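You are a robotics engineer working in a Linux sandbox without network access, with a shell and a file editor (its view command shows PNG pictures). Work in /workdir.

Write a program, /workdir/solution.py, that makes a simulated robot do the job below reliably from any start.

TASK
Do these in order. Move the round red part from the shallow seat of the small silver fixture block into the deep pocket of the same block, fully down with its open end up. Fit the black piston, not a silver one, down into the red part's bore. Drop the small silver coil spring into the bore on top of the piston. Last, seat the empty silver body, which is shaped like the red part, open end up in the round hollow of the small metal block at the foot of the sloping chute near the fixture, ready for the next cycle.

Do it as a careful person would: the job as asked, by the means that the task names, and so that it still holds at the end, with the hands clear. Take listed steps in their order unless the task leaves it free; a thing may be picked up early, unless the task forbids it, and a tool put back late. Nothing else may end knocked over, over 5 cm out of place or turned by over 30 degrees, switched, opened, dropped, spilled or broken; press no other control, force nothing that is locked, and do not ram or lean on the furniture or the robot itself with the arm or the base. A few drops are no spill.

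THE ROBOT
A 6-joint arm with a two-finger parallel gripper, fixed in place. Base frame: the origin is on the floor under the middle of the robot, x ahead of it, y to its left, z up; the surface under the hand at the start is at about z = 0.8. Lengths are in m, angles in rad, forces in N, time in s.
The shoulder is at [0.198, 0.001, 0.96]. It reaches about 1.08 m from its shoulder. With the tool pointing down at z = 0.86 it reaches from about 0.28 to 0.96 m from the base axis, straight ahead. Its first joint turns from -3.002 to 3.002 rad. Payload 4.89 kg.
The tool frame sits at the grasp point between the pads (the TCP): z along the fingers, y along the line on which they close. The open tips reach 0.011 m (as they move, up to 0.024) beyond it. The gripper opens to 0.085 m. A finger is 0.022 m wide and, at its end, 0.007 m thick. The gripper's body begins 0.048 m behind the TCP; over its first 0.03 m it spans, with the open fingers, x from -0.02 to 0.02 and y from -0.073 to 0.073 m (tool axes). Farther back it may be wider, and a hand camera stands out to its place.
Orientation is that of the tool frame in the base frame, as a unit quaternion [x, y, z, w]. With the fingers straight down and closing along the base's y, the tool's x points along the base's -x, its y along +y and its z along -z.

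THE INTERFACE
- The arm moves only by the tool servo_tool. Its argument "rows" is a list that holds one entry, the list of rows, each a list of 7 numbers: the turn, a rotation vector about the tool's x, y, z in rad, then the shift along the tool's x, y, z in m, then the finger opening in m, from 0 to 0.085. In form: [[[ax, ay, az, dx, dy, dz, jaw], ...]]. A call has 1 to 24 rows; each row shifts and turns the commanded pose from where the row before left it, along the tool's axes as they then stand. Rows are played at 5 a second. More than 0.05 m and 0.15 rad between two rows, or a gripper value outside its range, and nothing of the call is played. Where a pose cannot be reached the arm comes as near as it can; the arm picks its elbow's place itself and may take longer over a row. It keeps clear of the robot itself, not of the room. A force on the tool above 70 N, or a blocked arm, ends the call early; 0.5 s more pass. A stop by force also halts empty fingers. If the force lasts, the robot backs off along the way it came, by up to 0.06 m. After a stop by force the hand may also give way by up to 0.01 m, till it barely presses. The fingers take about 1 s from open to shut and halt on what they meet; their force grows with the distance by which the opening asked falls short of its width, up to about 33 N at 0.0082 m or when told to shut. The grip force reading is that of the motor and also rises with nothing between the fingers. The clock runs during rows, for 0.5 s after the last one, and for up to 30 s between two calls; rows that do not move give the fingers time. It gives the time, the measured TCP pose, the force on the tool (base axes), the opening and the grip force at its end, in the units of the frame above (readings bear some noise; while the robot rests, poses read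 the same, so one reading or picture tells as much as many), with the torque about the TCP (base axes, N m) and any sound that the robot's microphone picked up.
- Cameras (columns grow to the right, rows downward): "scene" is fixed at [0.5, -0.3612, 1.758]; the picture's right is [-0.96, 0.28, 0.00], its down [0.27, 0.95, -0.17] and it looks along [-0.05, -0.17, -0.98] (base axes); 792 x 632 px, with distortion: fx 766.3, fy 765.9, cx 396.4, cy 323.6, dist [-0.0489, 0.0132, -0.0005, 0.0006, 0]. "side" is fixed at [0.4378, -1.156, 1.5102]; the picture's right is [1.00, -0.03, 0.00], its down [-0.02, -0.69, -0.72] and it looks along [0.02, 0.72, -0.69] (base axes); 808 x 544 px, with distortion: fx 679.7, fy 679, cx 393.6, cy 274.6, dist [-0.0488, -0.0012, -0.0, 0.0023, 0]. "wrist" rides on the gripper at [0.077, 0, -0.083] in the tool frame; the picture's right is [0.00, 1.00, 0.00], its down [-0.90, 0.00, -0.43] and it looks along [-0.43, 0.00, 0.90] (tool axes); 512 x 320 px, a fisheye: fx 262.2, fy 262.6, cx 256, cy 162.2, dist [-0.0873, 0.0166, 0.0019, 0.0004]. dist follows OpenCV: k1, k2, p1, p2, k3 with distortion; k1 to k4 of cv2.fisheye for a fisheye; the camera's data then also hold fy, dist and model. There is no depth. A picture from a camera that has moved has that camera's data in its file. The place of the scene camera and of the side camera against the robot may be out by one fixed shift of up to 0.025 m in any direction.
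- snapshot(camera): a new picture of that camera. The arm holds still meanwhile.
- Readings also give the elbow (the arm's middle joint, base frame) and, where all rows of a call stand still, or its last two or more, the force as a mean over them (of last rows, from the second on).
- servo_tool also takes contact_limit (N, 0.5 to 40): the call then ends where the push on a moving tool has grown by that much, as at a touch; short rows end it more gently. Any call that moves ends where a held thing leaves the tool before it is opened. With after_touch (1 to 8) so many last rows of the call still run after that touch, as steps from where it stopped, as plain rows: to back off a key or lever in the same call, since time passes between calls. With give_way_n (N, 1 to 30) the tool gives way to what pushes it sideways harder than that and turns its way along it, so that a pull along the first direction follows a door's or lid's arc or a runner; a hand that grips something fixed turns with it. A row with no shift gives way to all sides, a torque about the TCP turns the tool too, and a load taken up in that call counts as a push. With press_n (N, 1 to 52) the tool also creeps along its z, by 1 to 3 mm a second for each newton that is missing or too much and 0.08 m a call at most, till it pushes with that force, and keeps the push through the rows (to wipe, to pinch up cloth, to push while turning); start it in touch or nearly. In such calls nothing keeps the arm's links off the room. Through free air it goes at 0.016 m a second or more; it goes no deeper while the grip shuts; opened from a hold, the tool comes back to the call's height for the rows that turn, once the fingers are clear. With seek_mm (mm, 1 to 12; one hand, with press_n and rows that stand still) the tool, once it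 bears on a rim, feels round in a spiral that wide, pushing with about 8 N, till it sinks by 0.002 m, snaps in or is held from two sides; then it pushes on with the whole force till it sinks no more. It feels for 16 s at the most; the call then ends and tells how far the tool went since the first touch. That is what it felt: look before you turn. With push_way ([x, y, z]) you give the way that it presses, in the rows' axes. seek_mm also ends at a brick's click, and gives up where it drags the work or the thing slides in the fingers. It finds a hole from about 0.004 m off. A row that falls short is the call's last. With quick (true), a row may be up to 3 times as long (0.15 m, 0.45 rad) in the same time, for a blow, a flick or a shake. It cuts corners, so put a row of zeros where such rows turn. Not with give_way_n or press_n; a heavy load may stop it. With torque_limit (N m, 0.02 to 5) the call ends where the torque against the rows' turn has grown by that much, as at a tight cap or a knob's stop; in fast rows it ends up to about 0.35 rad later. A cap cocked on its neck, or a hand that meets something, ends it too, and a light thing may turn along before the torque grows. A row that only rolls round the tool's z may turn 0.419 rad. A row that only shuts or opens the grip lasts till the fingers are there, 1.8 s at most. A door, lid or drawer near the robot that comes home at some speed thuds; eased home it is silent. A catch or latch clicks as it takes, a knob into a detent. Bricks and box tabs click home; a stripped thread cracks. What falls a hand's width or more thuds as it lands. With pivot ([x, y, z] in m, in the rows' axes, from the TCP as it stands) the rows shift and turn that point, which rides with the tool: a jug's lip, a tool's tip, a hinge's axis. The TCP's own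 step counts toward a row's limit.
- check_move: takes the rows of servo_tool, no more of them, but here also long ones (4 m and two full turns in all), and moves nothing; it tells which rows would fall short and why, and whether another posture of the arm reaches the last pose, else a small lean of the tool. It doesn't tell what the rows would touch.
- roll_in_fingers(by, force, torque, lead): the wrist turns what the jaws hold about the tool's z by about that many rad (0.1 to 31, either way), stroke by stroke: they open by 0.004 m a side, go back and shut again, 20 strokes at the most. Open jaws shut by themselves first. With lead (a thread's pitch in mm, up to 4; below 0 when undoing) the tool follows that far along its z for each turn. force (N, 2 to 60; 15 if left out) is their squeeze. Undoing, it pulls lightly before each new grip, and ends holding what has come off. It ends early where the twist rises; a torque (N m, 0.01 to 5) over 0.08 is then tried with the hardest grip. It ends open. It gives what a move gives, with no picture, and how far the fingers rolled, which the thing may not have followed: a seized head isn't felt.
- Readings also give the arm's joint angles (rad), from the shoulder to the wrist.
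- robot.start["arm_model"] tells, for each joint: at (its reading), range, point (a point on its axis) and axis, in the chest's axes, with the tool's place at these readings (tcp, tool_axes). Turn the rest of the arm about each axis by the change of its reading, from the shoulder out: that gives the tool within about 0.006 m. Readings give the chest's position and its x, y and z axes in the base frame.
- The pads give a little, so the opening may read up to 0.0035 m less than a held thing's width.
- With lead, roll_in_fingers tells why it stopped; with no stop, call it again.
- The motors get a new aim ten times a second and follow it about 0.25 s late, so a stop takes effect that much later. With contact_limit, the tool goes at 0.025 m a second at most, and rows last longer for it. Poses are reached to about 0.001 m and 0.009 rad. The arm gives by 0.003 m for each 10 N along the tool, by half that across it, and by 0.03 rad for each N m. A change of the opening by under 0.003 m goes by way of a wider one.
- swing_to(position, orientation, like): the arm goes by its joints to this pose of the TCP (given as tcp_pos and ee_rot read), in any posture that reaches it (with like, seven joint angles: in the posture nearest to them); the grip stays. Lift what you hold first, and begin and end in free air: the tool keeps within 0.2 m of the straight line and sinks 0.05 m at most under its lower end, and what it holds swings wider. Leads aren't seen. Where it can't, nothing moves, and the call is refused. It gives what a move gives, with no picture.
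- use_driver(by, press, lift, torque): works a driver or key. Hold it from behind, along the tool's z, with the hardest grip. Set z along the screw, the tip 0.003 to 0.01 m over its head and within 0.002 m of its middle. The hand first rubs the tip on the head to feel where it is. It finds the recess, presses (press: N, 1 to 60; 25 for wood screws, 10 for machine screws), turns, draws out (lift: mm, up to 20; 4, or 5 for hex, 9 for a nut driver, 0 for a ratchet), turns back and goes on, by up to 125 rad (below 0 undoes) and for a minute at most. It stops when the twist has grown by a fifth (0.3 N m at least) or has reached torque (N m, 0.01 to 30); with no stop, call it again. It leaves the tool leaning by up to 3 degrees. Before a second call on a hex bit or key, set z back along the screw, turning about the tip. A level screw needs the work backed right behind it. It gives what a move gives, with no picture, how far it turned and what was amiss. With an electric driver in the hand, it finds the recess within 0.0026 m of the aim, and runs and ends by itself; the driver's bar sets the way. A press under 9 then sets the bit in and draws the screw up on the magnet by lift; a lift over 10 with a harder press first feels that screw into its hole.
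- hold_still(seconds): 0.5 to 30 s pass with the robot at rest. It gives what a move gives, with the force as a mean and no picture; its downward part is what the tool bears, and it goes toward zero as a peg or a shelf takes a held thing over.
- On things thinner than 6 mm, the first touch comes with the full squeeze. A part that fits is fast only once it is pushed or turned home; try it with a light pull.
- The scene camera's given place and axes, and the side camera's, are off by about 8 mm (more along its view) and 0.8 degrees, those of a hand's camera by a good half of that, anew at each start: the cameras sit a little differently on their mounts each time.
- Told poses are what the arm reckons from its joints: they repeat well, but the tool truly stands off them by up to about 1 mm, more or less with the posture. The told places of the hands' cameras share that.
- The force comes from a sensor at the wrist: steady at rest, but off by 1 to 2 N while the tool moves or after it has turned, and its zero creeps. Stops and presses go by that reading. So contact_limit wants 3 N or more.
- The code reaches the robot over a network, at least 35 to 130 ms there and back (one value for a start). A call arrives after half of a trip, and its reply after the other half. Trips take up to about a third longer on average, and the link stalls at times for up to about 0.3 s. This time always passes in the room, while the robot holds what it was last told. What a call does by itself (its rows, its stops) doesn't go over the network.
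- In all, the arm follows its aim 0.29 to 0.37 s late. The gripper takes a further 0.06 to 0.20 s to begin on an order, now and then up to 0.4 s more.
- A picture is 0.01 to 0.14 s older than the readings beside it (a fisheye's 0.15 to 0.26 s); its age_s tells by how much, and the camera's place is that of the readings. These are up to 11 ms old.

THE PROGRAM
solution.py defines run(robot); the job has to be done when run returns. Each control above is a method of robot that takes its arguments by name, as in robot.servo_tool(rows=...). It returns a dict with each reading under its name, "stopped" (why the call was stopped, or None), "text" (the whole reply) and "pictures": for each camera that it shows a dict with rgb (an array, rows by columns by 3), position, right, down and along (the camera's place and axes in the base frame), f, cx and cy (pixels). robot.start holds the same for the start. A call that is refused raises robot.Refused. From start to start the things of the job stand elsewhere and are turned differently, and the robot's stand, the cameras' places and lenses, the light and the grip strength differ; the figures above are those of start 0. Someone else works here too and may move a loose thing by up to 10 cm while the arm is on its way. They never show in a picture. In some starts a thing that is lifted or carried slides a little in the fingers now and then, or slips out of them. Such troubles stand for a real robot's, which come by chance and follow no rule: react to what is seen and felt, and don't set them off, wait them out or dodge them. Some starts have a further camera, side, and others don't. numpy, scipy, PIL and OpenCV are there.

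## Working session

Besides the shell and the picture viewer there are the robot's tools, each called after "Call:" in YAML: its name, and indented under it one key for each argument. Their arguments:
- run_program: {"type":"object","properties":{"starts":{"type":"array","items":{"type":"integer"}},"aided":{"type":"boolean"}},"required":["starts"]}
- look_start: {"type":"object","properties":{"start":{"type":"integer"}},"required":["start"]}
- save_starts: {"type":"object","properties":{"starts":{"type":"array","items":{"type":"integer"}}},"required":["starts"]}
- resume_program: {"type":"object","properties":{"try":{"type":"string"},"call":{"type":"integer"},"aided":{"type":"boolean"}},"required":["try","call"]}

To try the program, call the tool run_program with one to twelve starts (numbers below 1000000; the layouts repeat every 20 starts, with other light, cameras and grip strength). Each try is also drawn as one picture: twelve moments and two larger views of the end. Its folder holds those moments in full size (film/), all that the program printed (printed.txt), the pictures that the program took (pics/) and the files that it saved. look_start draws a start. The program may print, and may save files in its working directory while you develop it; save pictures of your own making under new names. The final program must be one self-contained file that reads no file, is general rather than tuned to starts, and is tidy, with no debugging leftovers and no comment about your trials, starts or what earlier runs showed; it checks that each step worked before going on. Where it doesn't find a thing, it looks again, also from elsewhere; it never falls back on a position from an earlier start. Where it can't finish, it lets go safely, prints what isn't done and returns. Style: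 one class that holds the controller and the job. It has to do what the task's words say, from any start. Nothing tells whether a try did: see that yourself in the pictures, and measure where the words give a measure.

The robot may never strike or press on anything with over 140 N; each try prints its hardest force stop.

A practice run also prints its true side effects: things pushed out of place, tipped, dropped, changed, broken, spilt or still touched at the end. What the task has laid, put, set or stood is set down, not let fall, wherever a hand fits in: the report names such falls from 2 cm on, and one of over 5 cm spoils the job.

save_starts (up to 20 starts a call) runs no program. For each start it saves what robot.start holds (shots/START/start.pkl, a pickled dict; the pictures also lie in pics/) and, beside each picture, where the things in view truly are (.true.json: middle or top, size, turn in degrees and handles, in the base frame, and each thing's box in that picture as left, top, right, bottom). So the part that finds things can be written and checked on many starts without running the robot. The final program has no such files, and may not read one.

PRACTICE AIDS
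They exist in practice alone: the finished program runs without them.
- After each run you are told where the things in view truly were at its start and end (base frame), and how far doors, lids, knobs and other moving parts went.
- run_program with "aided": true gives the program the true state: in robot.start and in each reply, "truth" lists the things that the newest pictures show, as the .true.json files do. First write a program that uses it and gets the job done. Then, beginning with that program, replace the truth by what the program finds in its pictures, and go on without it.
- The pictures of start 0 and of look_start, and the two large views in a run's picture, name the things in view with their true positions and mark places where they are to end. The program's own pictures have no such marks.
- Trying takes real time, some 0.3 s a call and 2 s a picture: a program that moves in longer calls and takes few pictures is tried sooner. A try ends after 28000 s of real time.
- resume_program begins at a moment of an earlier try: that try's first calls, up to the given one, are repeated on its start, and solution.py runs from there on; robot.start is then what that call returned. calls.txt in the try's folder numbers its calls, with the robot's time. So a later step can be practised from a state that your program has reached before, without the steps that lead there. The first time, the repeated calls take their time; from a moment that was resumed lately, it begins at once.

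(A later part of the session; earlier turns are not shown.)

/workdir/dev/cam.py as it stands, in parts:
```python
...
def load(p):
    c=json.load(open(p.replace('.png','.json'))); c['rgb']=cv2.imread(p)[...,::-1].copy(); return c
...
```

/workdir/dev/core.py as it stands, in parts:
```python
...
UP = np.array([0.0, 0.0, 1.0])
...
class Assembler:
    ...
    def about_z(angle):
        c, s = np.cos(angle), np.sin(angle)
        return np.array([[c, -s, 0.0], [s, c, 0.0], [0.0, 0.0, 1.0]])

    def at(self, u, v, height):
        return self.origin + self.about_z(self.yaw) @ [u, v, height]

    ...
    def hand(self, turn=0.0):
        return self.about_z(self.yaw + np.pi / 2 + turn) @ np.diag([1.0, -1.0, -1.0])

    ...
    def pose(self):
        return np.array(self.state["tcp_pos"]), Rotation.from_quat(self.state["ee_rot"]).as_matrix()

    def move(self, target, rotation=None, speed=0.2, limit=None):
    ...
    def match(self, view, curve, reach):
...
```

Call:
run_program:
  starts: [3,4,5,6,7,8,9,10,11,12,13,14]
  aided: true

```text
start 3: the program ran to its end; ended at 147 s after 107 calls; force stops 0; side effects: none; picture: runs/005_start3/film.png
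truly, at the start (base frame, m): red disc part middle [0.499, -0.718, 0.839], turned -135.0 degrees; deep fixture pocket top [0.533, -0.685, 0.814], turned -135.0 degrees; wide plastic piston middle [0.082, -0.662, 0.809], turned -28.0 degrees; bore of the red disc part top [0.499, -0.718, 0.829], turned -135.0 degrees; coil spring middle [0.269, -0.467, 0.806], turned 135.0 degrees; wide-bore cylinder body middle [0.086, -0.762, 0.812], turned -148.0 degrees; pick-up nest top [0.632, -0.609, 0.83], turned 9.0 degrees; upper coils middle [0.269, -0.467, 0.814], slid to 0.0 (shut 0.0, open 0.008); narrow aluminium piston middle [0.327, -0.481, 0.809], turned -135.0 degrees
truly, at the end (base frame, m): red disc part middle [0.533, -0.684, 0.826], turned -135.0 degrees; deep fixture pocket top [0.533, -0.685, 0.814], turned -135.0 degrees; wide plastic piston middle [0.534, -0.684, 0.825], turned -30.0 degrees; bore of the red disc part top [0.533, -0.684, 0.816], turned -135.0 degrees; coil spring middle [0.534, -0.686, 0.825], turned 111.0 degrees; wide-bore cylinder body middle [0.634, -0.61, 0.842], turned -92.0 degrees; pick-up nest top [0.632, -0.609, 0.83], turned 9.0 degrees; clamp knob middle [0.771, -0.566, 0.818], turned to 0.0 degrees (shut 0.0, open 180.0); upper coils middle [0.534, -0.686, 0.833], slid to 0.0 (shut 0.0, open 0.008); slotted stop bar middle [0.802, -0.535, 0.806], slid to 0.0 (shut 0.0, open 0.04); height probe middle [0.905, -0.382, 0.897], slid to 0.0 (shut 0.0, open 0.064); narrow aluminium piston middle [0.327, -0.481, 0.809], turned -135.0 degrees; spring feeder slide middle [0.386, -0.844, 0.826], slid to 0.0 (shut 0.0, open 0.066); end cap middle [0.478, -1.007, 0.91], turned -135.0 degrees; end cap middle [0.478, -1.007, 0.901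], turned -135.0 degrees; end cap middle [0.478, -1.007, 0.918], turned -135.0 degrees
truly, parts that move: upper coils slides from 0 (shut) to 8 (open) mm: 0 at the start, 0 to 0.1 on the way, 0 at the end; spring feeder slide slides from 0 (shut) to 66 (open) mm: 0 at the start, 0 to 0 on the way, 0 at the end; clamp knob turns from 0 (shut) to 180 (open) degrees: 0 at the start, 0 to 0 on the way, 0 at the end; slotted stop bar slides from 0 (shut) to 40 (open) mm: 0 at the start, 0 to 0 on the way, 0 at the end; cap pusher slides from 0 (shut) to 83 (open) mm: 0 at the start, 0 to 0 on the way, 0 at the end; height probe slides from 0 (shut) to 64 (open) mm: 0 at the start, 0 to 0 on the way, 0 at the end

start 4: the program ran to its end; ended at 144 s after 107 calls; force stops 0; side effects: none; picture: runs/005_start4/film.png
truly, at the start (base frame, m): red disc part middle [0.534, -0.753, 0.839], turned -135.0 degrees; deep fixture pocket top [0.568, -0.72, 0.814], turned -135.0 degrees; wide plastic piston middle [0.081, -0.665, 0.809], turned 58.0 degrees; bore of the red disc part top [0.534, -0.753, 0.829], turned -135.0 degrees; coil spring middle [0.241, -0.543, 0.806], turned 48.0 degrees; wide-bore cylinder body middle [0.165, -0.735, 0.812], turned -21.0 degrees; pick-up nest top [0.667, -0.644, 0.83], turned 9.0 degrees
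truly, at the end (base frame, m): red disc part middle [0.568, -0.721, 0.826], turned -135.0 degrees; deep fixture pocket top [0.568, -0.72, 0.814], turned -135.0 degrees; wide plastic piston middle [0.568, -0.72, 0.825], turned 62.0 degrees; bore of the red disc part top [0.568, -0.721, 0.816], turned -135.0 degrees; coil spring middle [0.569, -0.722, 0.825], turned 51.0 degrees; wide-bore cylinder body middle [0.668, -0.644, 0.846], turned 39.0 degrees; pick-up nest top [0.667, -0.644, 0.83], turned 9.0 degrees; clamp knob middle [0.806, -0.601, 0.818], turned to 0.0 degrees (shut 0.0, open 180.0); upper coils middle [0.569, -0.722, 0.833], slid to 0.0 (shut 0.0, open 0.008); slotted stop bar middle [0.837, -0.571, 0.806], slid to 0.0 (shut 0.0, open 0.04); height probe middle [0.941, -0.417, 0.897], slid to 0.0 (shut 0.0, open 0.064); spring feeder slide middle [0.421, -0.88, 0.826], slid to 0.0 (shut 0.0, open 0.066); narrow aluminium piston middle [0.34, -0.54, 0.809], turned -135.0 degrees; end cap middle [0.514, -1.042, 0.91], turned -135.0 degrees; end cap middle [0.514, -1.042, 0.901], turned -135.0 degrees; end cap middle [0.514, -1.042, 0.918], turned -135.0 degrees
truly, parts that move: upper coils slides from 0 (shut) to 8 (open) mm: 0 at the start, 0 to 0 on the way, 0 at the end; spring feeder slide slides from 0 (shut) to 66 (open) mm: 0 at the start, 0 to 0 on the way, 0 at the end; clamp knob turns from 0 (shut) to 180 (open) degrees: 0 at the start, 0 to 0 on the way, 0 at the end; slotted stop bar slides from 0 (shut) to 40 (open) mm: 0 at the start, 0 to 0 on the way, 0 at the end; height probe slides from 0 (shut) to 64 (open) mm: 0 at the start, 0 to 0 on the way, 0 at the end

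start 5: the program ran to its end; ended at 143 s after 107 calls; force stops 0; side effects: none; picture: runs/005_start5/film.png
truly, at the start (base frame, m): red disc part middle [0.499, -0.718, 0.839], turned -135.0 degrees; deep fixture pocket top [0.533, -0.685, 0.814], turned -135.0 degrees; wide plastic piston middle [0.411, -0.33, 0.809], turned 32.0 degrees; bore of the red disc part top [0.499, -0.718, 0.829], turned -135.0 degrees; coil spring middle [0.463, -0.46, 0.806], turned -74.0 degrees; wide-bore cylinder body middle [0.255, -0.63, 0.812], turned 108.0 degrees; pick-up nest top [0.632, -0.609, 0.83], turned 9.0 degrees; narrow aluminium piston middle [0.492, -0.317, 0.809], turned -135.0 degrees; upper coils middle [0.463, -0.46, 0.814], slid to 0.0 (shut 0.0, open 0.008)
truly, at the end (base frame, m): red disc part middle [0.533, -0.685, 0.826], turned -135.0 degrees; deep fixture pocket top [0.533, -0.685, 0.814], turned -135.0 degrees; wide plastic piston middle [0.533, -0.686, 0.825], turned 23.0 degrees; bore of the red disc part top [0.533, -0.685, 0.816], turned -135.0 degrees; coil spring middle [0.533, -0.684, 0.825], turned -81.0 degrees; wide-bore cylinder body middle [0.633, -0.609, 0.842], turned 162.0 degrees; pick-up nest top [0.632, -0.609, 0.83], turned 9.0 degrees; upper coils middle [0.533, -0.684, 0.833], slid to 0.0 (shut 0.0, open 0.008); slotted stop bar middle [0.802, -0.535, 0.806], slid to 0.0 (shut 0.0, open 0.04); height probe middle [0.905, -0.382, 0.897], slid to 0.0 (shut 0.0, open 0.064); narrow aluminium piston middle [0.492, -0.317, 0.809], turned -135.0 degrees; spring feeder slide middle [0.386, -0.844, 0.826], slid to 0.0 (shut 0.0, open 0.066)
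truly, parts that move: upper coils slides from 0 (shut) to 8 (open) mm: 0 at the start, 0 to 0.1 on the way, 0 at the end; spring feeder slide slides from 0 (shut) to 66 (open) mm: 0 at the start, 0 to 0 on the way, 0 at the end; clamp knob turns from 0 (shut) to 180 (open) degrees: 0 at the start, 0 to 0 on the way, 0 at the end; slotted stop bar slides from 0 (shut) to 40 (open) mm: 0 at the start, 0 to 0 on the way, 0 at the end; cap pusher slides from 0 (shut) to 83 (open) mm: 0 at the start, 0 to 0 on the way, 0 at the end; height probe slides from 0 (shut) to 64 (open) mm: 0 at the start, 0 to 0 on the way, 0 at the end

start 6: the program ran to its end; ended at 145 s after 107 calls; force stops 0; side effects: none; picture: runs/005_start6/film.png
truly, at the start (base frame, m): red disc part middle [0.499, -0.718, 0.839], turned -135.0 degrees; deep fixture pocket top [0.533, -0.685, 0.814], turned -135.0 degrees; wide plastic piston middle [0.368, -0.472, 0.809], turned -134.0 degrees; bore of the red disc part top [0.499, -0.718, 0.829], turned -135.0 degrees; coil spring middle [0.277, -0.661, 0.806], turned -130.0 degrees; wide-bore cylinder body middle [0.087, -0.777, 0.812], turned -10.0 degrees; pick-up nest top [0.632, -0.609, 0.83], turned 9.0 degrees
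truly, at the end (base frame, m): red disc part middle [0.533, -0.684, 0.826], turned -136.0 degrees; deep fixture pocket top [0.533, -0.685, 0.814], turned -135.0 degrees; wide plastic piston middle [0.532, -0.684, 0.825], turned -129.0 degrees; bore of the red disc part top [0.533, -0.684, 0.816], turned -136.0 degrees; coil spring middle [0.532, -0.683, 0.825], turned -124.0 degrees; wide-bore cylinder body middle [0.633, -0.609, 0.842], turned 44.0 degrees; pick-up nest top [0.632, -0.609, 0.83], turned 9.0 degrees; upper coils middle [0.532, -0.683, 0.833], slid to 0.0 (shut 0.0, open 0.008); slotted stop bar middle [0.802, -0.535, 0.806], slid to 0.0 (shut 0.0, open 0.04); height probe middle [0.905, -0.382, 0.897], slid to 0.0 (shut 0.0, open 0.064); narrow aluminium piston middle [0.382, -0.427, 0.809], turned -135.0 degrees; spring feeder slide middle [0.386, -0.844, 0.826], slid to 0.0 (shut 0.0, open 0.066); end cap middle [0.478, -1.007, 0.91], turned -135.0 degrees; end cap middle [0.478, -1.007, 0.901], turned -135.0 degrees; end cap middle [0.478, -1.007, 0.918], turned -135.0 degrees; end cap middle [0.478, -1.007, 0.927], turned -135.0 degrees
truly, parts that move: upper coils slides from 0 (shut) to 8 (open) mm: 0 at the start, 0 to 0.1 on the way, 0 at the end; spring feeder slide slides from 0 (shut) to 66 (open) mm: 0 at the start, 0 to 0 on the way, 0 at the end; clamp knob turns from 0 (shut) to 180 (open) degrees: 0 at the start, 0 to 0 on the way, 0 at the end; slotted stop bar slides from 0 (shut) to 40 (open) mm: 0 at the start, 0 to 0 on the way, 0 at the end; height probe slides from 0 (shut) to 64 (open) mm: 0 at the start, 0 to 0 on the way, 0 at the end; cap pusher slides from 0 (shut) to 83 (open) mm: 0 at the start, 0 to 0 on the way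, 0 at the end

start 7: the program ran to its end; ended at 148 s after 115 calls; force stops 0; side effects: none; picture: runs/005_start7/film.png
truly, at the start (base frame, m): red disc part middle [0.534, -0.683, 0.839], turned -135.0 degrees; deep fixture pocket top [0.568, -0.649, 0.814], turned -135.0 degrees; wide plastic piston middle [0.455, -0.204, 0.809], turned 150.0 degrees; bore of the red disc part top [0.534, -0.683, 0.829], turned -135.0 degrees; coil spring middle [0.278, -0.575, 0.806], turned 101.0 degrees; wide-bore cylinder body middle [0.11, -0.687, 0.812], turned 120.0 degrees; pick-up nest top [0.667, -0.574, 0.83], turned 9.0 degrees; upper coils middle [0.278, -0.575, 0.814], slid to 0.0 (shut 0.0, open 0.008); narrow aluminium piston middle [0.442, -0.3, 0.809], turned -135.0 degrees
truly, at the end (base frame, m): red disc part middle [0.568, -0.649, 0.826], turned -135.0 degrees; deep fixture pocket top [0.568, -0.649, 0.814], turned -135.0 degrees; wide plastic piston middle [0.567, -0.649, 0.825], turned 160.0 degrees; bore of the red disc part top [0.568, -0.649, 0.816], turned -135.0 degrees; coil spring middle [0.568, -0.649, 0.825], turned 125.0 degrees; wide-bore cylinder body middle [0.669, -0.573, 0.842], turned 174.0 degrees; pick-up nest top [0.667, -0.574, 0.83], turned 9.0 degrees; clamp knob middle [0.806, -0.53, 0.818], turned to 0.0 degrees (shut 0.0, open 180.0); upper coils middle [0.568, -0.649, 0.833], slid to 0.0 (shut 0.0, open 0.008); slotted stop bar middle [0.837, -0.5, 0.806], slid to 0.0 (shut 0.0, open 0.04); height probe middle [0.941, -0.346, 0.897], slid to 0.0 (shut 0.0, open 0.064); spring feeder slide middle [0.421, -0.809, 0.826], slid to 0.0 (shut 0.0, open 0.066); narrow aluminium piston middle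 [0.442, -0.3, 0.809], turned -135.0 degrees; end cap middle [0.514, -0.971, 0.91], turned -135.0 degrees; end cap middle [0.514, -0.971, 0.901], turned -135.0 degrees; end cap middle [0.514, -0.971, 0.918], turned -135.0 degrees
truly, parts that move: upper coils slides from 0 (shut) to 8 (open) mm: 0 at the start, 0 to 0 on the way, 0 at the end; spring feeder slide slides from 0 (shut) to 66 (open) mm: 0 at the start, 0 to 0 on the way, 0 at the end; clamp knob turns from 0 (shut) to 180 (open) degrees: 0 at the start, 0 to 0 on the way, 0 at the end; slotted stop bar slides from 0 (shut) to 40 (open) mm: 0 at the start, 0 to 0 on the way, 0 at the end; height probe slides from 0 (shut) to 64 (open) mm: 0 at the start, 0 to 0 on the way, 0 at the end

start 8: the program ran to its end; ended at 152 s after 111 calls; force stops 0; side effects: none; picture: runs/005_start8/film.png
truly, at the start (base frame, m): red disc part middle [0.499, -0.718, 0.839], turned -135.0 degrees; deep fixture pocket top [0.533, -0.685, 0.814], turned -135.0 degrees; wide plastic piston middle [0.202, -0.638, 0.809], turned -145.0 degrees; bore of the red disc part top [0.499, -0.718, 0.829], turned -135.0 degrees; coil spring middle [0.05, -0.59, 0.806], turned 178.0 degrees; wide-bore cylinder body middle [0.215, -0.721, 0.812], turned -76.0 degrees; pick-up nest top [0.632, -0.609, 0.83], turned 9.0 degrees; upper coils middle [0.05, -0.59, 0.814], slid to 0.0 (shut 0.0, open 0.008)
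truly, at the end (base frame, m): red disc part middle [0.533, -0.685, 0.826], turned -135.0 degrees; deep fixture pocket top [0.533, -0.685, 0.814], turned -135.0 degrees; wide plastic piston middle [0.534, -0.686, 0.825], turned -153.0 degrees; bore of the red disc part top [0.533, -0.685, 0.816], turned -135.0 degrees; coil spring middle [0.534, -0.687, 0.825], turned 176.0 degrees; wide-bore cylinder body middle [0.634, -0.609, 0.842], turned -21.0 degrees; pick-up nest top [0.632, -0.609, 0.83], turned 9.0 degrees; clamp knob middle [0.771, -0.566, 0.818], turned to 0.0 degrees (shut 0.0, open 180.0); upper coils middle [0.534, -0.687, 0.833], slid to 0.0 (shut 0.0, open 0.008); slotted stop bar middle [0.802, -0.535, 0.806], slid to 0.0 (shut 0.0, open 0.04); height probe middle [0.905, -0.382, 0.897], slid to 0.0 (shut 0.0, open 0.064); narrow aluminium piston middle [0.388, -0.421, 0.809], turned -135.0 degrees; spring feeder slide middle [0.386, -0.844, 0.826], slid to 0.0 (shut 0.0, open 0.066); end cap middle [0.478, -1.007, 0.91], turned -135.0 degrees; end cap middle [0.478, -1.007, 0.901], turned -135.0 degrees; end cap middle [0.478, -1.007, 0.918], turned -135.0 degrees
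truly, parts that move: upper coils slides from 0 (shut) to 8 (open) mm: 0 at the start, 0 to 0 on the way, 0 at the end; spring feeder slide slides from 0 (shut) to 66 (open) mm: 0 at the start, 0 to 0 on the way, 0 at the end; clamp knob turns from 0 (shut) to 180 (open) degrees: 0 at the start, 0 to 0 on the way, 0 at the end; slotted stop bar slides from 0 (shut) to 40 (open) mm: 0 at the start, 0 to 0 on the way, 0 at the end; height probe slides from 0 (shut) to 64 (open) mm: 0 at the start, 0 to 0 on the way, 0 at the end; cap pusher slides from 0 (shut) to 83 (open) mm: 0 at the start, 0 to 0 on the way, 0 at the end

start 9: the program ran to its end; ended at 135 s after 107 calls; force stops 0; side effects: none; picture: runs/005_start9/film.png
truly, at the start (base frame, m): red disc part middle [0.57, -0.647, 0.839], turned -135.0 degrees; deep fixture pocket top [0.604, -0.614, 0.814], turned -135.0 degrees; wide plastic piston middle [0.322, -0.538, 0.809], turned 12.0 degrees; bore of the red disc part top [0.57, -0.647, 0.829], turned -135.0 degrees; coil spring middle [0.581, -0.303, 0.806], turned -98.0 degrees; wide-bore cylinder body middle [0.248, -0.407, 0.812], turned -40.0 degrees; pick-up nest top [0.703, -0.538, 0.83], turned 9.0 degrees; narrow aluminium piston middle [0.54, -0.328, 0.809], turned -135.0 degrees
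truly, at the end (base frame, m): red disc part middle [0.603, -0.614, 0.826], turned -135.0 degrees; deep fixture pocket top [0.604, -0.614, 0.814], turned -135.0 degrees; wide plastic piston middle [0.603, -0.614, 0.825], turned 11.0 degrees; bore of the red disc part top [0.603, -0.614, 0.816], turned -135.0 degrees; coil spring middle [0.604, -0.614, 0.825], turned -101.0 degrees; wide-bore cylinder body middle [0.702, -0.538, 0.846], turned 20.0 degrees; pick-up nest top [0.703, -0.538, 0.83], turned 9.0 degrees; clamp knob middle [0.842, -0.495, 0.818], turned to 0.0 degrees (shut 0.0, open 180.0); upper coils middle [0.604, -0.614, 0.833], slid to 0.0 (shut 0.0, open 0.008); slotted stop bar middle [0.872, -0.465, 0.806], slid to 0.0 (shut 0.0, open 0.04); narrow aluminium piston middle [0.54, -0.328, 0.809], turned -135.0 degrees; height probe middle [0.976, -0.311, 0.897], slid to 0.0 (shut 0.0, open 0.064); spring feeder slide middle [0.457, -0.774, 0.826], slid to 0.0 (shut 0.0, open 0.066)
truly, parts that move: upper coils slides from 0 (shut) to 8 (open) mm: 0 at the start, 0 to 0.1 on the way, 0 at the end; spring feeder slide slides from 0 (shut) to 66 (open) mm: 0 at the start, 0 to 0 on the way, 0 at the end; clamp knob turns from 0 (shut) to 180 (open) degrees: 0 at the start, 0 to 0 on the way, 0 at the end; slotted stop bar slides from 0 (shut) to 40 (open) mm: 0 at the start, 0 to 0 on the way, 0 at the end; cap pusher slides from 0 (shut) to 83 (open) mm: 0 at the start, 0 to 0 on the way, 0 at the end; height probe slides from 0 (shut) to 64 (open) mm: 0 at the start, 0 to 0 on the way, 0 at the end

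start 10: the program ran to its end; ended at 46 s after 26 calls; force stops 0; side effects: none; picture: runs/005_start10/film.png
truly, at the start (base frame, m): red disc part middle [0.534, -0.683, 0.839], turned -135.0 degrees; deep fixture pocket top [0.568, -0.649, 0.814], turned -135.0 degrees; wide plastic piston middle [0.313, -0.384, 0.809], turned 126.0 degrees; bore of the red disc part top [0.534, -0.683, 0.829], turned -135.0 degrees; coil spring middle [0.137, -0.798, 0.806], turned 20.0 degrees; wide-bore cylinder body middle [0.233, -0.486, 0.812], turned 112.0 degrees; pick-up nest top [0.667, -0.574, 0.83], turned 9.0 degrees; narrow aluminium piston middle [0.338, -0.471, 0.809], turned -135.0 degrees
truly, at the end (base frame, m): red disc part middle [0.535, -0.682, 0.839], turned -135.0 degrees; deep fixture pocket top [0.568, -0.649, 0.814], turned -135.0 degrees; wide plastic piston middle [0.313, -0.384, 0.809], turned 126.0 degrees; bore of the red disc part top [0.535, -0.682, 0.829], turned -135.0 degrees; coil spring middle [0.137, -0.798, 0.806], turned 20.0 degrees; wide-bore cylinder body middle [0.233, -0.486, 0.812], turned 112.0 degrees; pick-up nest top [0.667, -0.574, 0.83], turned 9.0 degrees; spring feeder slide middle [0.421, -0.809, 0.826], slid to 0.0 (shut 0.0, open 0.066); clamp knob middle [0.806, -0.53, 0.818], turned to 0.0 degrees (shut 0.0, open 180.0); narrow aluminium piston middle [0.338, -0.471, 0.809], turned -135.0 degrees; slotted stop bar middle [0.837, -0.5, 0.806], slid to 0.0 (shut 0.0, open 0.04); end cap middle [0.514, -0.971, 0.901], turned -135.0 degrees; end cap middle [0.514, -0.971, 0.85], turned -135.0 degrees; end cap middle [0.514, -0.971, 0.91], turned -135.0 degrees; end cap middle [0.514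, -0.971, 0.918], turned -135.0 degrees; end cap middle [0.514, -0.971, 0.927], turned -135.0 degrees
truly, parts that move: spring feeder slide slides from 0 (shut) to 66 (open) mm: 0 at the start, 0 to 0 on the way, 0 at the end; upper coils slides from 0 (shut) to 8 (open) mm: 0 at the start, 0 to 0 on the way, 0 at the end; clamp knob turns from 0 (shut) to 180 (open) degrees: 0 at the start, 0 to 0 on the way, 0 at the end; slotted stop bar slides from 0 (shut) to 40 (open) mm: 0 at the start, 0 to 0 on the way, 0 at the end

start 11: the program ran to its end; ended at 147 s after 109 calls; force stops 0; side effects: none; picture: runs/005_start11/film.png
truly, at the start (base frame, m): red disc part middle [0.57, -0.718, 0.839], turned -135.0 degrees; deep fixture pocket top [0.604, -0.685, 0.814], turned -135.0 degrees; wide plastic piston middle [0.44, -0.542, 0.809], turned 166.0 degrees; bore of the red disc part top [0.57, -0.718, 0.829], turned -135.0 degrees; coil spring middle [0.242, -0.573, 0.806], turned 110.0 degrees; wide-bore cylinder body middle [0.142, -0.754, 0.812], turned 8.0 degrees; pick-up nest top [0.703, -0.609, 0.83], turned 9.0 degrees; narrow aluminium piston middle [0.443, -0.436, 0.809], turned -135.0 degrees; upper coils middle [0.242, -0.573, 0.814], slid to 0.0 (shut 0.0, open 0.008)
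truly, at the end (base frame, m): red disc part middle [0.603, -0.684, 0.826], turned -145.0 degrees; deep fixture pocket top [0.604, -0.685, 0.814], turned -135.0 degrees; wide plastic piston middle [0.604, -0.684, 0.825], turned 174.0 degrees; bore of the red disc part top [0.603, -0.684, 0.816], turned -145.0 degrees; coil spring middle [0.215, -0.615, 0.808], turned 99.0 degrees; wide-bore cylinder body middle [0.703, -0.609, 0.842], turned 61.0 degrees; pick-up nest top [0.703, -0.609, 0.83], turned 9.0 degrees; clamp knob middle [0.842, -0.566, 0.818], turned to 0.0 degrees (shut 0.0, open 180.0); slotted stop bar middle [0.872, -0.535, 0.806], slid to 0.0 (shut 0.0, open 0.04); height probe middle [0.976, -0.382, 0.897], slid to 0.0 (shut 0.0, open 0.064); narrow aluminium piston middle [0.443, -0.436, 0.809], turned -135.0 degrees; spring feeder slide middle [0.457, -0.844, 0.826], slid to 0.0 (shut 0.0, open 0.066); end cap middle [0.549, -1.007, 0.91], turned -135.0 degrees; end cap middle [0.549, -1.007, 0.901], turned -135.0 degrees; end cap middle [0.549, -1.007, 0.918], turned -135.0 degrees; end cap middle [0.549, -1.007, 0.927], turned -135.0 degrees
truly, parts that move: upper coils slides from 0 (shut) to 8 (open) mm: 0 at the start, 0 to 0.1 on the way, -0 at the end; spring feeder slide slides from 0 (shut) to 66 (open) mm: 0 at the start, 0 to 0 on the way, 0 at the end; clamp knob turns from 0 (shut) to 180 (open) degrees: 0 at the start, 0 to 0 on the way, 0 at the end; slotted stop bar slides from 0 (shut) to 40 (open) mm: 0 at the start, 0 to 0 on the way, 0 at the end; height probe slides from 0 (shut) to 64 (open) mm: 0 at the start, 0 to 0 on the way, 0 at the end

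start 12: the program ran to its end; ended at 161 s after 128 calls; force stops 0; side effects: none; picture: runs/005_start12/film.png
truly, at the start (base frame, m): red disc part middle [0.534, -0.683, 0.839], turned -135.0 degrees; deep fixture pocket top [0.568, -0.649, 0.814], turned -135.0 degrees; wide plastic piston middle [0.597, -0.269, 0.809], turned 67.0 degrees; bore of the red disc part top [0.534, -0.683, 0.829], turned -135.0 degrees; coil spring middle [0.456, -0.453, 0.806], turned 104.0 degrees; wide-bore cylinder body middle [0.218, -0.607, 0.812], turned -64.0 degrees; pick-up nest top [0.667, -0.574, 0.83], turned 9.0 degrees; spring feeder slide middle [0.421, -0.809, 0.826], slid to 0.0 (shut 0.0, open 0.066)
truly, at the end (base frame, m): red disc part middle [0.568, -0.649, 0.826], turned -135.0 degrees; deep fixture pocket top [0.568, -0.649, 0.814], turned -135.0 degrees; wide plastic piston middle [0.568, -0.649, 0.825], turned 50.0 degrees; bore of the red disc part top [0.568, -0.649, 0.816], turned -135.0 degrees; coil spring middle [0.568, -0.649, 0.825], turned 101.0 degrees; wide-bore cylinder body middle [0.668, -0.574, 0.842], turned -15.0 degrees; pick-up nest top [0.667, -0.574, 0.83], turned 9.0 degrees; clamp knob middle [0.806, -0.53, 0.818], turned to 0.0 degrees (shut 0.0, open 180.0); upper coils middle [0.568, -0.649, 0.833], slid to 0.0 (shut 0.0, open 0.008); slotted stop bar middle [0.837, -0.5, 0.806], slid to 0.0 (shut 0.0, open 0.04); height probe middle [0.941, -0.346, 0.897], slid to 0.0 (shut 0.0, open 0.064); narrow aluminium piston middle [0.504, -0.305, 0.809], turned -135.0 degrees; spring feeder slide middle [0.421, -0.809, 0.826], slid to 0.0 (shut 0.0, open 0.066); end cap middle [0.514, -0.971,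 0.91], turned -135.0 degrees; end cap middle [0.514, -0.971, 0.901], turned -135.0 degrees; end cap middle [0.514, -0.971, 0.918], turned -135.0 degrees
truly, parts that move: spring feeder slide slides from 0 (shut) to 66 (open) mm: 0 at the start, 0 to 0 on the way, 0 at the end; upper coils slides from 0 (shut) to 8 (open) mm: 0 at the start, 0 to 0.1 on the way, 0 at the end; clamp knob turns from 0 (shut) to 180 (open) degrees: 0 at the start, 0 to 0 on the way, 0 at the end; slotted stop bar slides from 0 (shut) to 40 (open) mm: 0 at the start, 0 to 0 on the way, 0 at the end; height probe slides from 0 (shut) to 64 (open) mm: 0 at the start, 0 to 0 on the way, 0 at the end

start 13: the program ran to its end; ended at 150 s after 107 calls; force stops 0; side effects: none; picture: runs/005_start13/film.png
truly, at the start (base frame, m): red disc part middle [0.605, -0.683, 0.839], turned -135.0 degrees; deep fixture pocket top [0.639, -0.649, 0.814], turned -135.0 degrees; wide plastic piston middle [0.551, -0.422, 0.809], turned 109.0 degrees; bore of the red disc part top [0.605, -0.683, 0.829], turned -135.0 degrees; coil spring middle [0.3, -0.431, 0.806], turned -121.0 degrees; wide-bore cylinder body middle [0.193, -0.745, 0.812], turned -76.0 degrees; pick-up nest top [0.738, -0.574, 0.83], turned 9.0 degrees; narrow aluminium piston middle [0.491, -0.388, 0.809], turned -135.0 degrees; upper coils middle [0.3, -0.431, 0.814], slid to 0.0 (shut 0.0, open 0.008)
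truly, at the end (base frame, m): red disc part middle [0.639, -0.65, 0.826], turned -135.0 degrees; deep fixture pocket top [0.639, -0.649, 0.814], turned -135.0 degrees; wide plastic piston middle [0.638, -0.65, 0.825], turned 113.0 degrees; bore of the red disc part top [0.639, -0.65, 0.816], turned -135.0 degrees; coil spring middle [0.64, -0.649, 0.825], turned -125.0 degrees; wide-bore cylinder body middle [0.738, -0.574, 0.842], turned -21.0 degrees; pick-up nest top [0.738, -0.574, 0.83], turned 9.0 degrees; clamp knob middle [0.877, -0.531, 0.818], turned to 0.0 degrees (shut 0.0, open 180.0); upper coils middle [0.64, -0.649, 0.833], slid to 0.0 (shut 0.0, open 0.008); slotted stop bar middle [0.908, -0.5, 0.806], slid to 0.0 (shut 0.0, open 0.04); height probe middle [1.011, -0.346, 0.897], slid to 0.0 (shut 0.0, open 0.064); narrow aluminium piston middle [0.491, -0.388, 0.809], turned -135.0 degrees; spring feeder slide middle [0.492, -0.809, 0.826], slid to 0.0 (shut 0.0, open 0.066); end cap middle [0.584, -0.972, 0.91], turned -135.0 degrees; end cap middle [0.584, -0.972, 0.901], turned -135.0 degrees; end cap middle [0.584, -0.972, 0.918], turned -135.0 degrees
truly, parts that move: upper coils slides from 0 (shut) to 8 (open) mm: 0 at the start, 0 to 0 on the way, 0 at the end; spring feeder slide slides from 0 (shut) to 66 (open) mm: 0 at the start, 0 to 0 on the way, 0 at the end; clamp knob turns from 0 (shut) to 180 (open) degrees: 0 at the start, 0 to 0 on the way, 0 at the end; slotted stop bar slides from 0 (shut) to 40 (open) mm: 0 at the start, 0 to 0 on the way, 0 at the end; height probe slides from 0 (shut) to 64 (open) mm: 0 at the start, 0 to 0 on the way, 0 at the end; cap pusher slides from 0 (shut) to 83 (open) mm: 0 at the start, 0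 to 0 on the way, 0 at the end

start 14: the program ran to its end; ended at 169 s after 128 calls; force stops 0; side effects: none; picture: runs/005_start14/film.png
truly, at the start (base frame, m): red disc part middle [0.57, -0.718, 0.839], turned -135.0 degrees; deep fixture pocket top [0.604, -0.685, 0.814], turned -135.0 degrees; wide plastic piston middle [0.186, -0.631, 0.809], turned 32.0 degrees; bore of the red disc part top [0.57, -0.718, 0.829], turned -135.0 degrees; coil spring middle [0.244, -0.715, 0.806], turned 131.0 degrees; wide-bore cylinder body middle [0.13, -0.732, 0.812], turned -13.0 degrees; pick-up nest top [0.703, -0.609, 0.83], turned 9.0 degrees
truly, at the end (base frame, m): red disc part middle [0.604, -0.685, 0.826], turned -135.0 degrees; deep fixture pocket top [0.604, -0.685, 0.814], turned -135.0 degrees; wide plastic piston middle [0.604, -0.685, 0.825], turned 58.0 degrees; bore of the red disc part top [0.604, -0.685, 0.816], turned -135.0 degrees; coil spring middle [0.604, -0.685, 0.825], turned 128.0 degrees; wide-bore cylinder body middle [0.704, -0.609, 0.842], turned 38.0 degrees; pick-up nest top [0.703, -0.609, 0.83], turned 9.0 degrees; upper coils middle [0.604, -0.685, 0.833], slid to 0.0 (shut 0.0, open 0.008); slotted stop bar middle [0.872, -0.535, 0.806], slid to 0.0 (shut 0.0, open 0.04); height probe middle [0.976, -0.382, 0.897], slid to 0.0 (shut 0.0, open 0.064); narrow aluminium piston middle [0.396, -0.484, 0.809], turned -135.0 degrees; spring feeder slide middle [0.457, -0.844, 0.826], slid to 0.0 (shut 0.0, open 0.066); end cap middle [0.549, -1.007, 0.91], turned -135.0 degrees; end cap middle [0.549, -1.007, 0.936], turned -135.0 degrees
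truly, parts that move: upper coils slides from 0 (shut) to 8 (open) mm: 0 at the start, 0 to 0 on the way, 0 at the end; spring feeder slide slides from 0 (shut) to 66 (open) mm: 0 at the start, 0 to 0 on the way, 0 at the end; slotted stop bar slides from 0 (shut) to 40 (open) mm: 0 at the start, 0 to 0 on the way, 0 at the end; cap pusher slides from 0 (shut) to 83 (open) mm: 0 at the start, 0 to 0 on the way, 0 at the end; clamp knob turns from 0 (shut) to 180 (open) degrees: 0 at the start, 0 to 0 on the way, 0 at the end; height probe slides from 0 (shut) to 64 (open) mm: 0 at the start, 0 to 0 on the way, 0 at the end
```

```bash
cd /workdir; cat > dev/ev.py <<'E'
import sys,re,numpy as np
for d in sys.argv[1:]:
    print('==',d); g={}
    for l in open(d+'/printed.txt'):
        l=l.strip()
        if l.startswith(('MOVED','LOST')): print('  ',l)
        elif l.startswith('!!'): print('  ',l[:60])
        elif l.startswith('nest ['): print('  ',l[:38])
        m=re.match(r'(\w+) (gripped|lifted|over|in|placed) \[(.*?)\] tilt (\d+)',l)
        if m:
            p=np.array(m[3].split(),float)
            if m[2]=='gripped': g[m[1]]=p
            if int(m[4])>1 or (m[2]!='placed' and 1.6<abs(p-g[m[1]]).max()<20): print('  ',l[:90],'was',g[m[1]])
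E
python3 dev/ev.py runs/005_start{3,4,5,6,7,8,9,10,11,12,13,14}
```

```text
== runs/005_start3
   nest [ 0.171  -0.0167  0.    ] -36.016
   body over [-0.7 -0.7 27.4] tilt 0 local [ 0.171 -0.018  0.05 ] 0.0394 44.1 was [-1.3 -0.6 22.7]
   body in [-0.5 -0.4 27.6] tilt 0 local [ 0.171 -0.018  0.042] 0.0394 43.5 was [-1.3 -0.6 22.7]
== runs/005_start4
   nest [ 0.1713 -0.0168  0.    ] -36.284
   body placed [25.6  0.8 65.3] tilt 14 local [ 0.172 -0.017  0.045] 0.0601 0.0 was [ 0.6  0.1 23.5]
== runs/005_start5
   nest [ 0.1711 -0.0163  0.    ] -35.943
== runs/005_start6
   red gripped [ 5.1 -0.  28.2] tilt 2 local [-0.002  0.     0.04 ] 0.04 44.1 was [ 5.1 -0.  28.2]
   red over [ 4.9 -0.3 28. ] tilt 2 local [0.047 0.005 0.052] 0.04 43.8 was [ 5.1 -0.  28.2]
   red in [ 6.   0.  27.8] tilt 4 local [0.048 0.006 0.042] 0.04 44.1 was [ 5.1 -0.  28.2]
   nest [ 0.1712 -0.0168  0.    ] -36.421
   piston over [ 0.2  0.1 27.1] tilt 6 local [0.047 0.001 0.054] 0.008 43.8 was [-0.3 -0.1 26.2]
   piston in [-0.2 -0.4 27.2] tilt 6 local [0.047 0.001 0.044] 0.008 44.4 was [-0.3 -0.1 26.2]
== runs/005_start7
   nest [ 0.1711 -0.0175  0.    ] -36.262
   MOVED spring [-0.104  0.259  0.006] [-0.056  0.233  0.006] 0
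   MOVED spring [-0.056  0.233  0.006] [-0.019  0.213  0.006] 0
== runs/005_start8
   nest [ 0.171  -0.0164  0.    ] -36.168
   MOVED piston [-0.154  0.267  0.009] [-0.23   0.271  0.009] 0
== runs/005_start9
   nest [ 0.1712 -0.0173  0.    ] -36.838
   body placed [27.3  0.5 63.9] tilt 14 local [ 0.171 -0.016  0.046] 0.06 0.1 was [ 0.8 -0.2 21.1]
== runs/005_start10
== runs/005_start11
   red in [ 1.5 -0.  30.9] tilt 0 local [0.048 0.001 0.027] 0.0397 31.0 was [ 0.1  0.2 27.4]
   nest [ 0.1708 -0.0165  0.    ] -36.010
   !! call 73 stopped in row 4: the held thing left the tool; t
   spring lifted [-16.8   9.5  63.9] tilt 90 local [-0.12   0.318  0.008] 0.0081 0.1 was [ 0.7  0.3 30.6]
   spring over [-16.8   9.5  63.9] tilt 90 local [-0.12   0.318  0.008] 0.0081 0.1 was [ 0.7  0.3 30.6]
   LOST spring [-0.12   0.318  0.008] 90 from [-0.13   0.335  0.006] hand [-0.129  0.335  0.15 ]
   MOVED spring [-0.12   0.318  0.008] [-0.179  0.324  0.008] 90
== runs/005_start12
   nest [ 0.1707 -0.0173  0.    ] -35.719
   MOVED spring [0.107 0.219 0.007] [0.17  0.221 0.007] 0
   !! call 79 stopped in row 7: the held thing left the tool; t
   LOST spring [0.066 0.238 0.007] 0 from [0.17  0.221 0.007] hand [0.048 0.241 0.15 ]
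== runs/005_start13
   nest [ 0.171  -0.0175  0.    ] -35.945
== runs/005_start14
   nest [ 0.1713 -0.0169  0.    ] -36.311
   MOVED piston [-0.209  0.333  0.009] [-0.239  0.269  0.009] 0
   !! call 57 stopped in row 10: the held thing left the tool; 
   LOST piston [-0.169  0.253  0.009] 0 from [-0.239  0.269  0.009] hand [-0.07   0.253  0.15 ]
   body over [-0.1 -0.4 24.4] tilt 1 local [ 0.172 -0.019  0.053] 0.0397 43.6 was [-0.8  0.4 22.5]
   body in [-0.1  0.  24.6] tilt 1 local [ 0.172 -0.019  0.042] 0.0397 43.8 was [-0.8  0.4 22.5]
```

```bash
cd /workdir; cat > dev/calls.py <<'E'
import sys,pickle,numpy as np
from scipy.spatial.transform import Rotation as Rot
C=pickle.load(open(sys.argv[1]+'/calls.pkl','rb')); a,b=int(sys.argv[2]),int(sys.argv[3])
for i in range(a,min(b,len(C))):
    c=C[i]
    if 'tcp_pos' not in c: continue
    t=[v for k,v in c['truth'].items() if sys.argv[4] in k]
    print(i,c['t'],c['tcp_pos'],c['ee_rot'][2:],c['wrist_force'],c['opening'],c['finger_force'],(c['stopped'] or '')[11:35],[(x['centre'],x['tilt']) for x in t])
E
python3 dev/calls.py runs/005_start6 21 38 red; echo; python3 dev/calls.py runs/005_start10 21 38 red; echo; python3 dev/calls.py runs/005_start9 -9 0 body; echo;  python3 dev/calls.py runs/005_start4 -9 0 body; grep -E '^(touch|red \[)' runs/005_start{6,10}/printed.txt; grep -h '^touch' runs/005_start*/printed.txt | awk '{print $5}' | tr '\n' ' '
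```

```text
21 38.9 [0.4994, -0.7239, 0.8674] [0.002, 0.002] [0.4, 0.9, 1.1] 0.052 0.0  [([0.499, -0.718, 0.839], 0)]
22 40.6 [0.5014, -0.7227, 0.8682] [0.004, 0.003] [3.5, 3.6, 2.3] 0.04 44.1  [([0.498, -0.719, 0.84], 2)]
24 41.9 [0.4991, -0.7179, 0.8848] [0.002, 0.002] [0.5, 0.4, -1.1] 0.04 44.3  [([0.496, -0.714, 0.857], 2)]
25 43.8 [0.5325, -0.6843, 0.88] [0.002, 0.002] [0.1, 0.2, -0.4] 0.04 43.8  [([0.529, -0.681, 0.852], 2)]
27 45.9 [0.5331, -0.6843, 0.8698] [0.002, 0.002] [0.7, -0.1, 0.2] 0.04 44.1 row 8: the force on the  [([0.53, -0.68, 0.842], 4)]
29 47.4 [0.5328, -0.6843, 0.8699] [0.002, 0.002] [-0.4, 0.1, 0.1] 0.052 0.1  [([0.535, -0.686, 0.835], 27)]
30 48.5 [0.5327, -0.6843, 0.9012] [0.002, 0.002] [0.3, -0.1, -0.5] 0.052 0.1  [([0.535, -0.686, 0.835], 27)]
32 49.7 [0.5328, -0.6841, 0.9103] [0.002, 0.002] [-0.4, 0.2, -0.6] 0.0848 0.2  [([0.535, -0.686, 0.835], 27)]
33 51.6 [0.6323, -0.6093, 0.9108] [0.001, 0.001] [-0.1, -0.4, -0.2] 0.0848 0.1  [([0.535, -0.686, 0.835], 27)]
35 54.9 [0.632, -0.6093, 0.9103] [0.003, 0.0] [-0.3, 1.6, -0.1] 0.0848 0.0  [([0.535, -0.686, 0.835], 27)]
37 58.1 [0.4406, -0.2655, 1.0302] [0.001, -0.001] [-0.1, 0.4, -0.5] 0.0848 0.1  [([0.535, -0.686, 0.835], 27)]

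21 40.9 [0.5385, -0.6781, 0.8725] [0.001, 0.0] [0.0, 1.0, 0.8] 0.0519 0.1 row 2: the force on the  [([0.534, -0.683, 0.84], 1)]
22 42.6 [0.5376, -0.6792, 0.8757] [-0.003, 0.0] [-2.1, -1.0, 6.2] 0.0285 1.6  [([0.535, -0.682, 0.839], 0)]
24 44.0 [0.5346, -0.684, 0.8851] [0.001, 0.0] [-0.5, 0.3, -0.1] 0.0279 0.0  [([0.535, -0.682, 0.839], 0)]
25 46.0 [0.5682, -0.6509, 0.8802] [0.001, 0.0] [-0.6, 0.3, 0.8] 0.0279 0.0  [([0.535, -0.682, 0.839], 0)]

-9 128.8 [0.7036, -0.5379, 0.8928] [0.002, 0.001] [0.5, 2.6, -0.3] 0.0399 25.7  [([0.703, -0.538, 0.871], 0)]
-8 130.0 [0.7038, -0.5392, 0.8788] [0.002, 0.001] [0.7, 2.0, 0.1] 0.0399 25.8  [([0.703, -0.539, 0.857], 0)]
-6 131.9 [0.7039, -0.5391, 0.8726] [0.002, 0.001] [0.2, -0.3, -0.1] 0.0399 25.8 row 6: the force on the  [([0.703, -0.539, 0.851], 0)]
-4 133.3 [0.7039, -0.5391, 0.8727] [0.002, 0.001] [0.1, -0.2, -0.2] 0.0502 0.0  [([0.702, -0.538, 0.846], 14)]
-3 134.4 [0.7034, -0.5391, 0.9103] [0.002, 0.001] [-0.5, -0.9, -0.5] 0.0502 0.0  [([0.702, -0.538, 0.846], 14)]
-2 135.4 [0.729, -0.5343, 0.9099] [0.002, 0.0] [-0.3, 0.2, -0.9] 0.06 0.1  [([0.702, -0.538, 0.846], 14)]

-9 137.2 [0.6691, -0.6452, 0.8929] [0.003, -0.001] [-1.0, 0.9, 1.2] 0.0396 34.7  [([0.668, -0.645, 0.869], 0)]
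-8 138.5 [0.669, -0.6453, 0.8795] [0.002, -0.001] [-0.9, 0.7, 1.2] 0.0396 35.0  [([0.668, -0.645, 0.855], 0)]
-6 140.2 [0.6695, -0.6455, 0.8751] [0.002, -0.001] [-0.4, 0.2, 0.9] 0.0396 35.5 row 5: the force on the  [([0.668, -0.646, 0.851], 0)]
-4 141.6 [0.6696, -0.6455, 0.8752] [0.002, -0.001] [-0.5, 0.5, 0.0] 0.0502 0.0  [([0.668, -0.644, 0.846], 14)]
-3 142.7 [0.6687, -0.6447, 0.9107] [0.002, -0.001] [0.2, 0.1, -0.4] 0.0502 0.0  [([0.668, -0.644, 0.846], 14)]
-2 143.8 [0.6936, -0.641, 0.9113] [0.002, -0.001] [-0.2, 0.0, 0.2] 0.0601 0.0  [([0.668, -0.644, 0.846], 14)]
runs/005_start6/printed.txt:touch [ 0.4992 -0.7181  0.8002  0.7871 -0.0041 -0.0046] [ 0.5  0.2 -9.7 -2.5  3.6 -4.3]
runs/005_start6/printed.txt:red [ 0.4996 -0.7242  0.8272] (array([ 0.499, -0.718,  0.839]), 0)
runs/005_start10/printed.txt:touch [ 0.5349 -0.6837  0.8005  0.7887  0.0067  0.0013] [-3.8  3.2 20.5  6.1  2.8  7.5]
runs/005_start10/printed.txt:red [ 0.5388 -0.678   0.8275] (array([ 0.534, -0.683,  0.839]), 0)
0.8005 8.001e-01 7.994e-01 7.996e-01 7.996e-01 7.995e-01 8.011e-01 8.008e-01 0.8002 7.998e-01 8.003e-01 8.001e-01 
```

```bash
cd /workdir; cat dev/core.py > solution.py; cat >> solution.py <<'E'
def run(robot):
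    a=Assembler(robot); a.origin=np.array([.57,-.647,.8]); a.yaw=np.pi/4
    out=open('o.txt','w')
    def mv(p,**k):
        a.move(p,**k); a.aim_pos=np.array(p); q,R=a.pose()
        return (((q-p)@a.about_z(a.yaw))*1e3).round(1).tolist(),(Rotation.from_matrix(R@a.aim_rot.T).as_rotvec()@a.about_z(a.yaw)*1e3).round().tolist()
    a.move(a.at(.05,.3,.15),a.hand()); p=a.at(.05,0,.12); mv(p)
    for ax in range(3):
        e=a.about_z(a.yaw)[:,ax]
        for k in (.2,.4,.6,.8,1,2,1.8,1.6,1.4,1.2,1,0):
            print(ax,k,mv(p+e*k*1e-3),file=out)
    for k in range(3):
        print('dn',mv(p-UP*.005,speed=.008,limit=4),mv(p-UP*.01,speed=.008,limit=4),'up',mv(p),file=out)
    for k in range(3):
        print('dn4',mv(p-UP*.002,speed=.004),mv(p-UP*.004,speed=.004),'up',mv(p),file=out)
    out.close()
E
```

```text
(no output)
```

Call:
run_program:
  starts: [9]
  aided: true

```text
start 9: the program ran to its end; ended at 66 s after 56 calls; force stops 0; side effects: none; picture: runs/006_start9/film.png
truly, at the start (base frame, m): red disc part middle [0.57, -0.647, 0.839], turned -135.0 degrees; deep fixture pocket top [0.604, -0.614, 0.814], turned -135.0 degrees; wide plastic piston middle [0.322, -0.538, 0.809], turned 12.0 degrees; bore of the red disc part top [0.57, -0.647, 0.829], turned -135.0 degrees; coil spring middle [0.581, -0.303, 0.806], turned -98.0 degrees; wide-bore cylinder body middle [0.248, -0.407, 0.812], turned -40.0 degrees; pick-up nest top [0.703, -0.538, 0.83], turned 9.0 degrees; narrow aluminium piston middle [0.54, -0.328, 0.809], turned -135.0 degrees
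truly, at the end (base frame, m): red disc part middle [0.57, -0.647, 0.839], turned -135.0 degrees; deep fixture pocket top [0.604, -0.614, 0.814], turned -135.0 degrees; wide plastic piston middle [0.322, -0.538, 0.809], turned 12.0 degrees; bore of the red disc part top [0.57, -0.647, 0.829], turned -135.0 degrees; coil spring middle [0.581, -0.303, 0.806], turned -98.0 degrees; wide-bore cylinder body middle [0.248, -0.407, 0.812], turned -40.0 degrees; pick-up nest top [0.703, -0.538, 0.83], turned 9.0 degrees; spring feeder slide middle [0.457, -0.774, 0.826], slid to 0.0 (shut 0.0, open 0.066); clamp knob middle [0.842, -0.495, 0.818], turned to 0.0 degrees (shut 0.0, open 180.0); narrow aluminium piston middle [0.54, -0.328, 0.809], turned -135.0 degrees; slotted stop bar middle [0.872, -0.465, 0.806], slid to 0.0 (shut 0.0, open 0.04); upper coils middle [0.581, -0.303, 0.814], slid to 0.0 (shut 0.0, open 0.008); end cap middle [0.549, -0.936, 0.918], turned -135.0 degrees; end cap middle [0.549, -0.936, 0.91], turned -135.0 degrees; end cap middle [0.549, -0.936, 0.927], turned -135.0 degrees; end cap middle [0.549, -0.936, 0.936], turned -135.0 degrees
truly, parts that move: upper coils slides from 0 (shut) to 8 (open) mm: 0 at the start, 0 to 0 on the way, 0 at the end; spring feeder slide slides from 0 (shut) to 66 (open) mm: 0 at the start, 0 to 0 on the way, 0 at the end; clamp knob turns from 0 (shut) to 180 (open) degrees: 0 at the start, 0 to 0 on the way, 0 at the end; slotted stop bar slides from 0 (shut) to 40 (open) mm: 0 at the start, 0 to 0 on the way, 0 at the end
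```

```bash
cd /workdir; cat runs/006_start9/o.txt | tr -d ',()'
```

```text
0 0.2 [0.3 0.7 0.0] [1.0 3.0 -2.0]
0 0.4 [0.1 0.7 -0.1] [1.0 3.0 -2.0]
0 0.6 [0.5 0.3 0.0] [1.0 3.0 -2.0]
0 0.8 [0.3 0.3 0.0] [1.0 3.0 -2.0]
0 1 [0.1 0.3 0.0] [1.0 3.0 -2.0]
0 2 [0.1 -0.2 0.0] [1.0 3.0 -2.0]
0 1.8 [0.3 -0.2 0.1] [1.0 3.0 -2.0]
0 1.6 [0.5 -0.2 0.1] [1.0 3.0 -2.0]
0 1.4 [0.7 -0.2 0.1] [1.0 3.0 -2.0]
0 1.2 [-0.0 0.3 0.0] [1.0 3.0 -2.0]
0 1 [0.2 0.3 0.0] [1.0 3.0 -2.0]
0 0 [0.3 0.8 0.2] [1.0 3.0 -2.0]
1 0.2 [0.3 0.6 0.2] [1.0 3.0 -2.0]
1 0.4 [0.3 0.4 0.2] [1.0 3.0 -2.0]
1 0.6 [0.3 0.2 0.2] [1.0 3.0 -2.0]
1 0.8 [0.3 -0.0 0.2] [1.0 3.0 -2.0]
1 1 [0.3 -0.2 0.2] [1.0 3.0 -2.0]
1 2 [-0.3 0.2 0.0] [1.0 3.0 -2.0]
1 1.8 [-0.2 0.5 -0.1] [1.0 3.0 -2.0]
1 1.6 [-0.1 0.6 0.0] [1.0 3.0 -2.0]
1 1.4 [0.8 0.7 0.2] [1.0 3.0 -2.0]
1 1.2 [0.4 -0.1 -0.1] [1.0 3.0 -2.0]
1 1 [0.5 -0.0 0.0] [1.0 3.0 -2.0]
1 0 [0.1 0.3 -0.1] [1.0 3.0 -2.0]
2 0.2 [0.1 0.3 -0.2] [1.0 3.0 -2.0]
2 0.4 [0.1 0.3 -0.4] [1.0 3.0 -2.0]
2 0.6 [0.1 0.3 0.5] [1.0 3.0 -2.0]
2 0.8 [0.1 0.3 0.3] [1.0 3.0 -2.0]
2 1 [0.1 0.3 0.1] [1.0 3.0 -2.0]
2 2 [0.1 0.3 0.1] [1.0 3.0 -2.0]
2 1.8 [0.1 0.3 0.2] [1.0 3.0 -2.0]
2 1.6 [0.1 0.3 0.4] [1.0 3.0 -2.0]
2 1.4 [0.1 0.3 0.6] [1.0 3.0 -2.0]
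2 1.2 [-0.1 0.1 -0.3] [1.0 3.0 -2.0]
2 1 [-0.1 0.1 -0.1] [1.0 3.0 -2.0]
2 0 [-0.0 0.1 -0.1] [1.0 3.0 -2.0]
dn [-0.1 0.3 0.0] [1.0 3.0 -2.0] [0.2 0.1 -0.1] [1.0 3.0 -2.0] up [0.3 0.3 0.0] [1.0 3.0 -2.0]
dn [0.2 0.3 -0.9] [1.0 3.0 -2.0] [0.4 0.2 -1.1] [1.0 3.0 -2.0] up [0.2 0.4 -0.6] [1.0 3.0 -2.0]
dn [0.2 0.1 -0.7] [1.0 3.0 -2.0] [0.4 0.1 -1.2] [1.0 3.0 -2.0] up [0.3 0.2 -1.1] [1.0 3.0 -2.0]
dn4 [0.1 -0.0 -1.3] [1.0 3.0 -2.0] [0.1 0.1 -1.4] [1.0 3.0 -2.0] up [0.5 0.1 -1.3] [1.0 3.0 -2.0]
dn4 [0.3 0.1 -1.4] [1.0 3.0 -2.0] [0.6 0.0 -1.8] [1.0 3.0 -2.0] up [0.3 0.4 -1.4] [1.0 3.0 -2.0]
dn4 [0.4 0.1 -1.8] [1.0 3.0 -2.0] [0.4 0.2 -1.7] [1.0 3.0 -2.0] up [0.6 0.1 -1.5] [1.0 3.0 -2.0]
```

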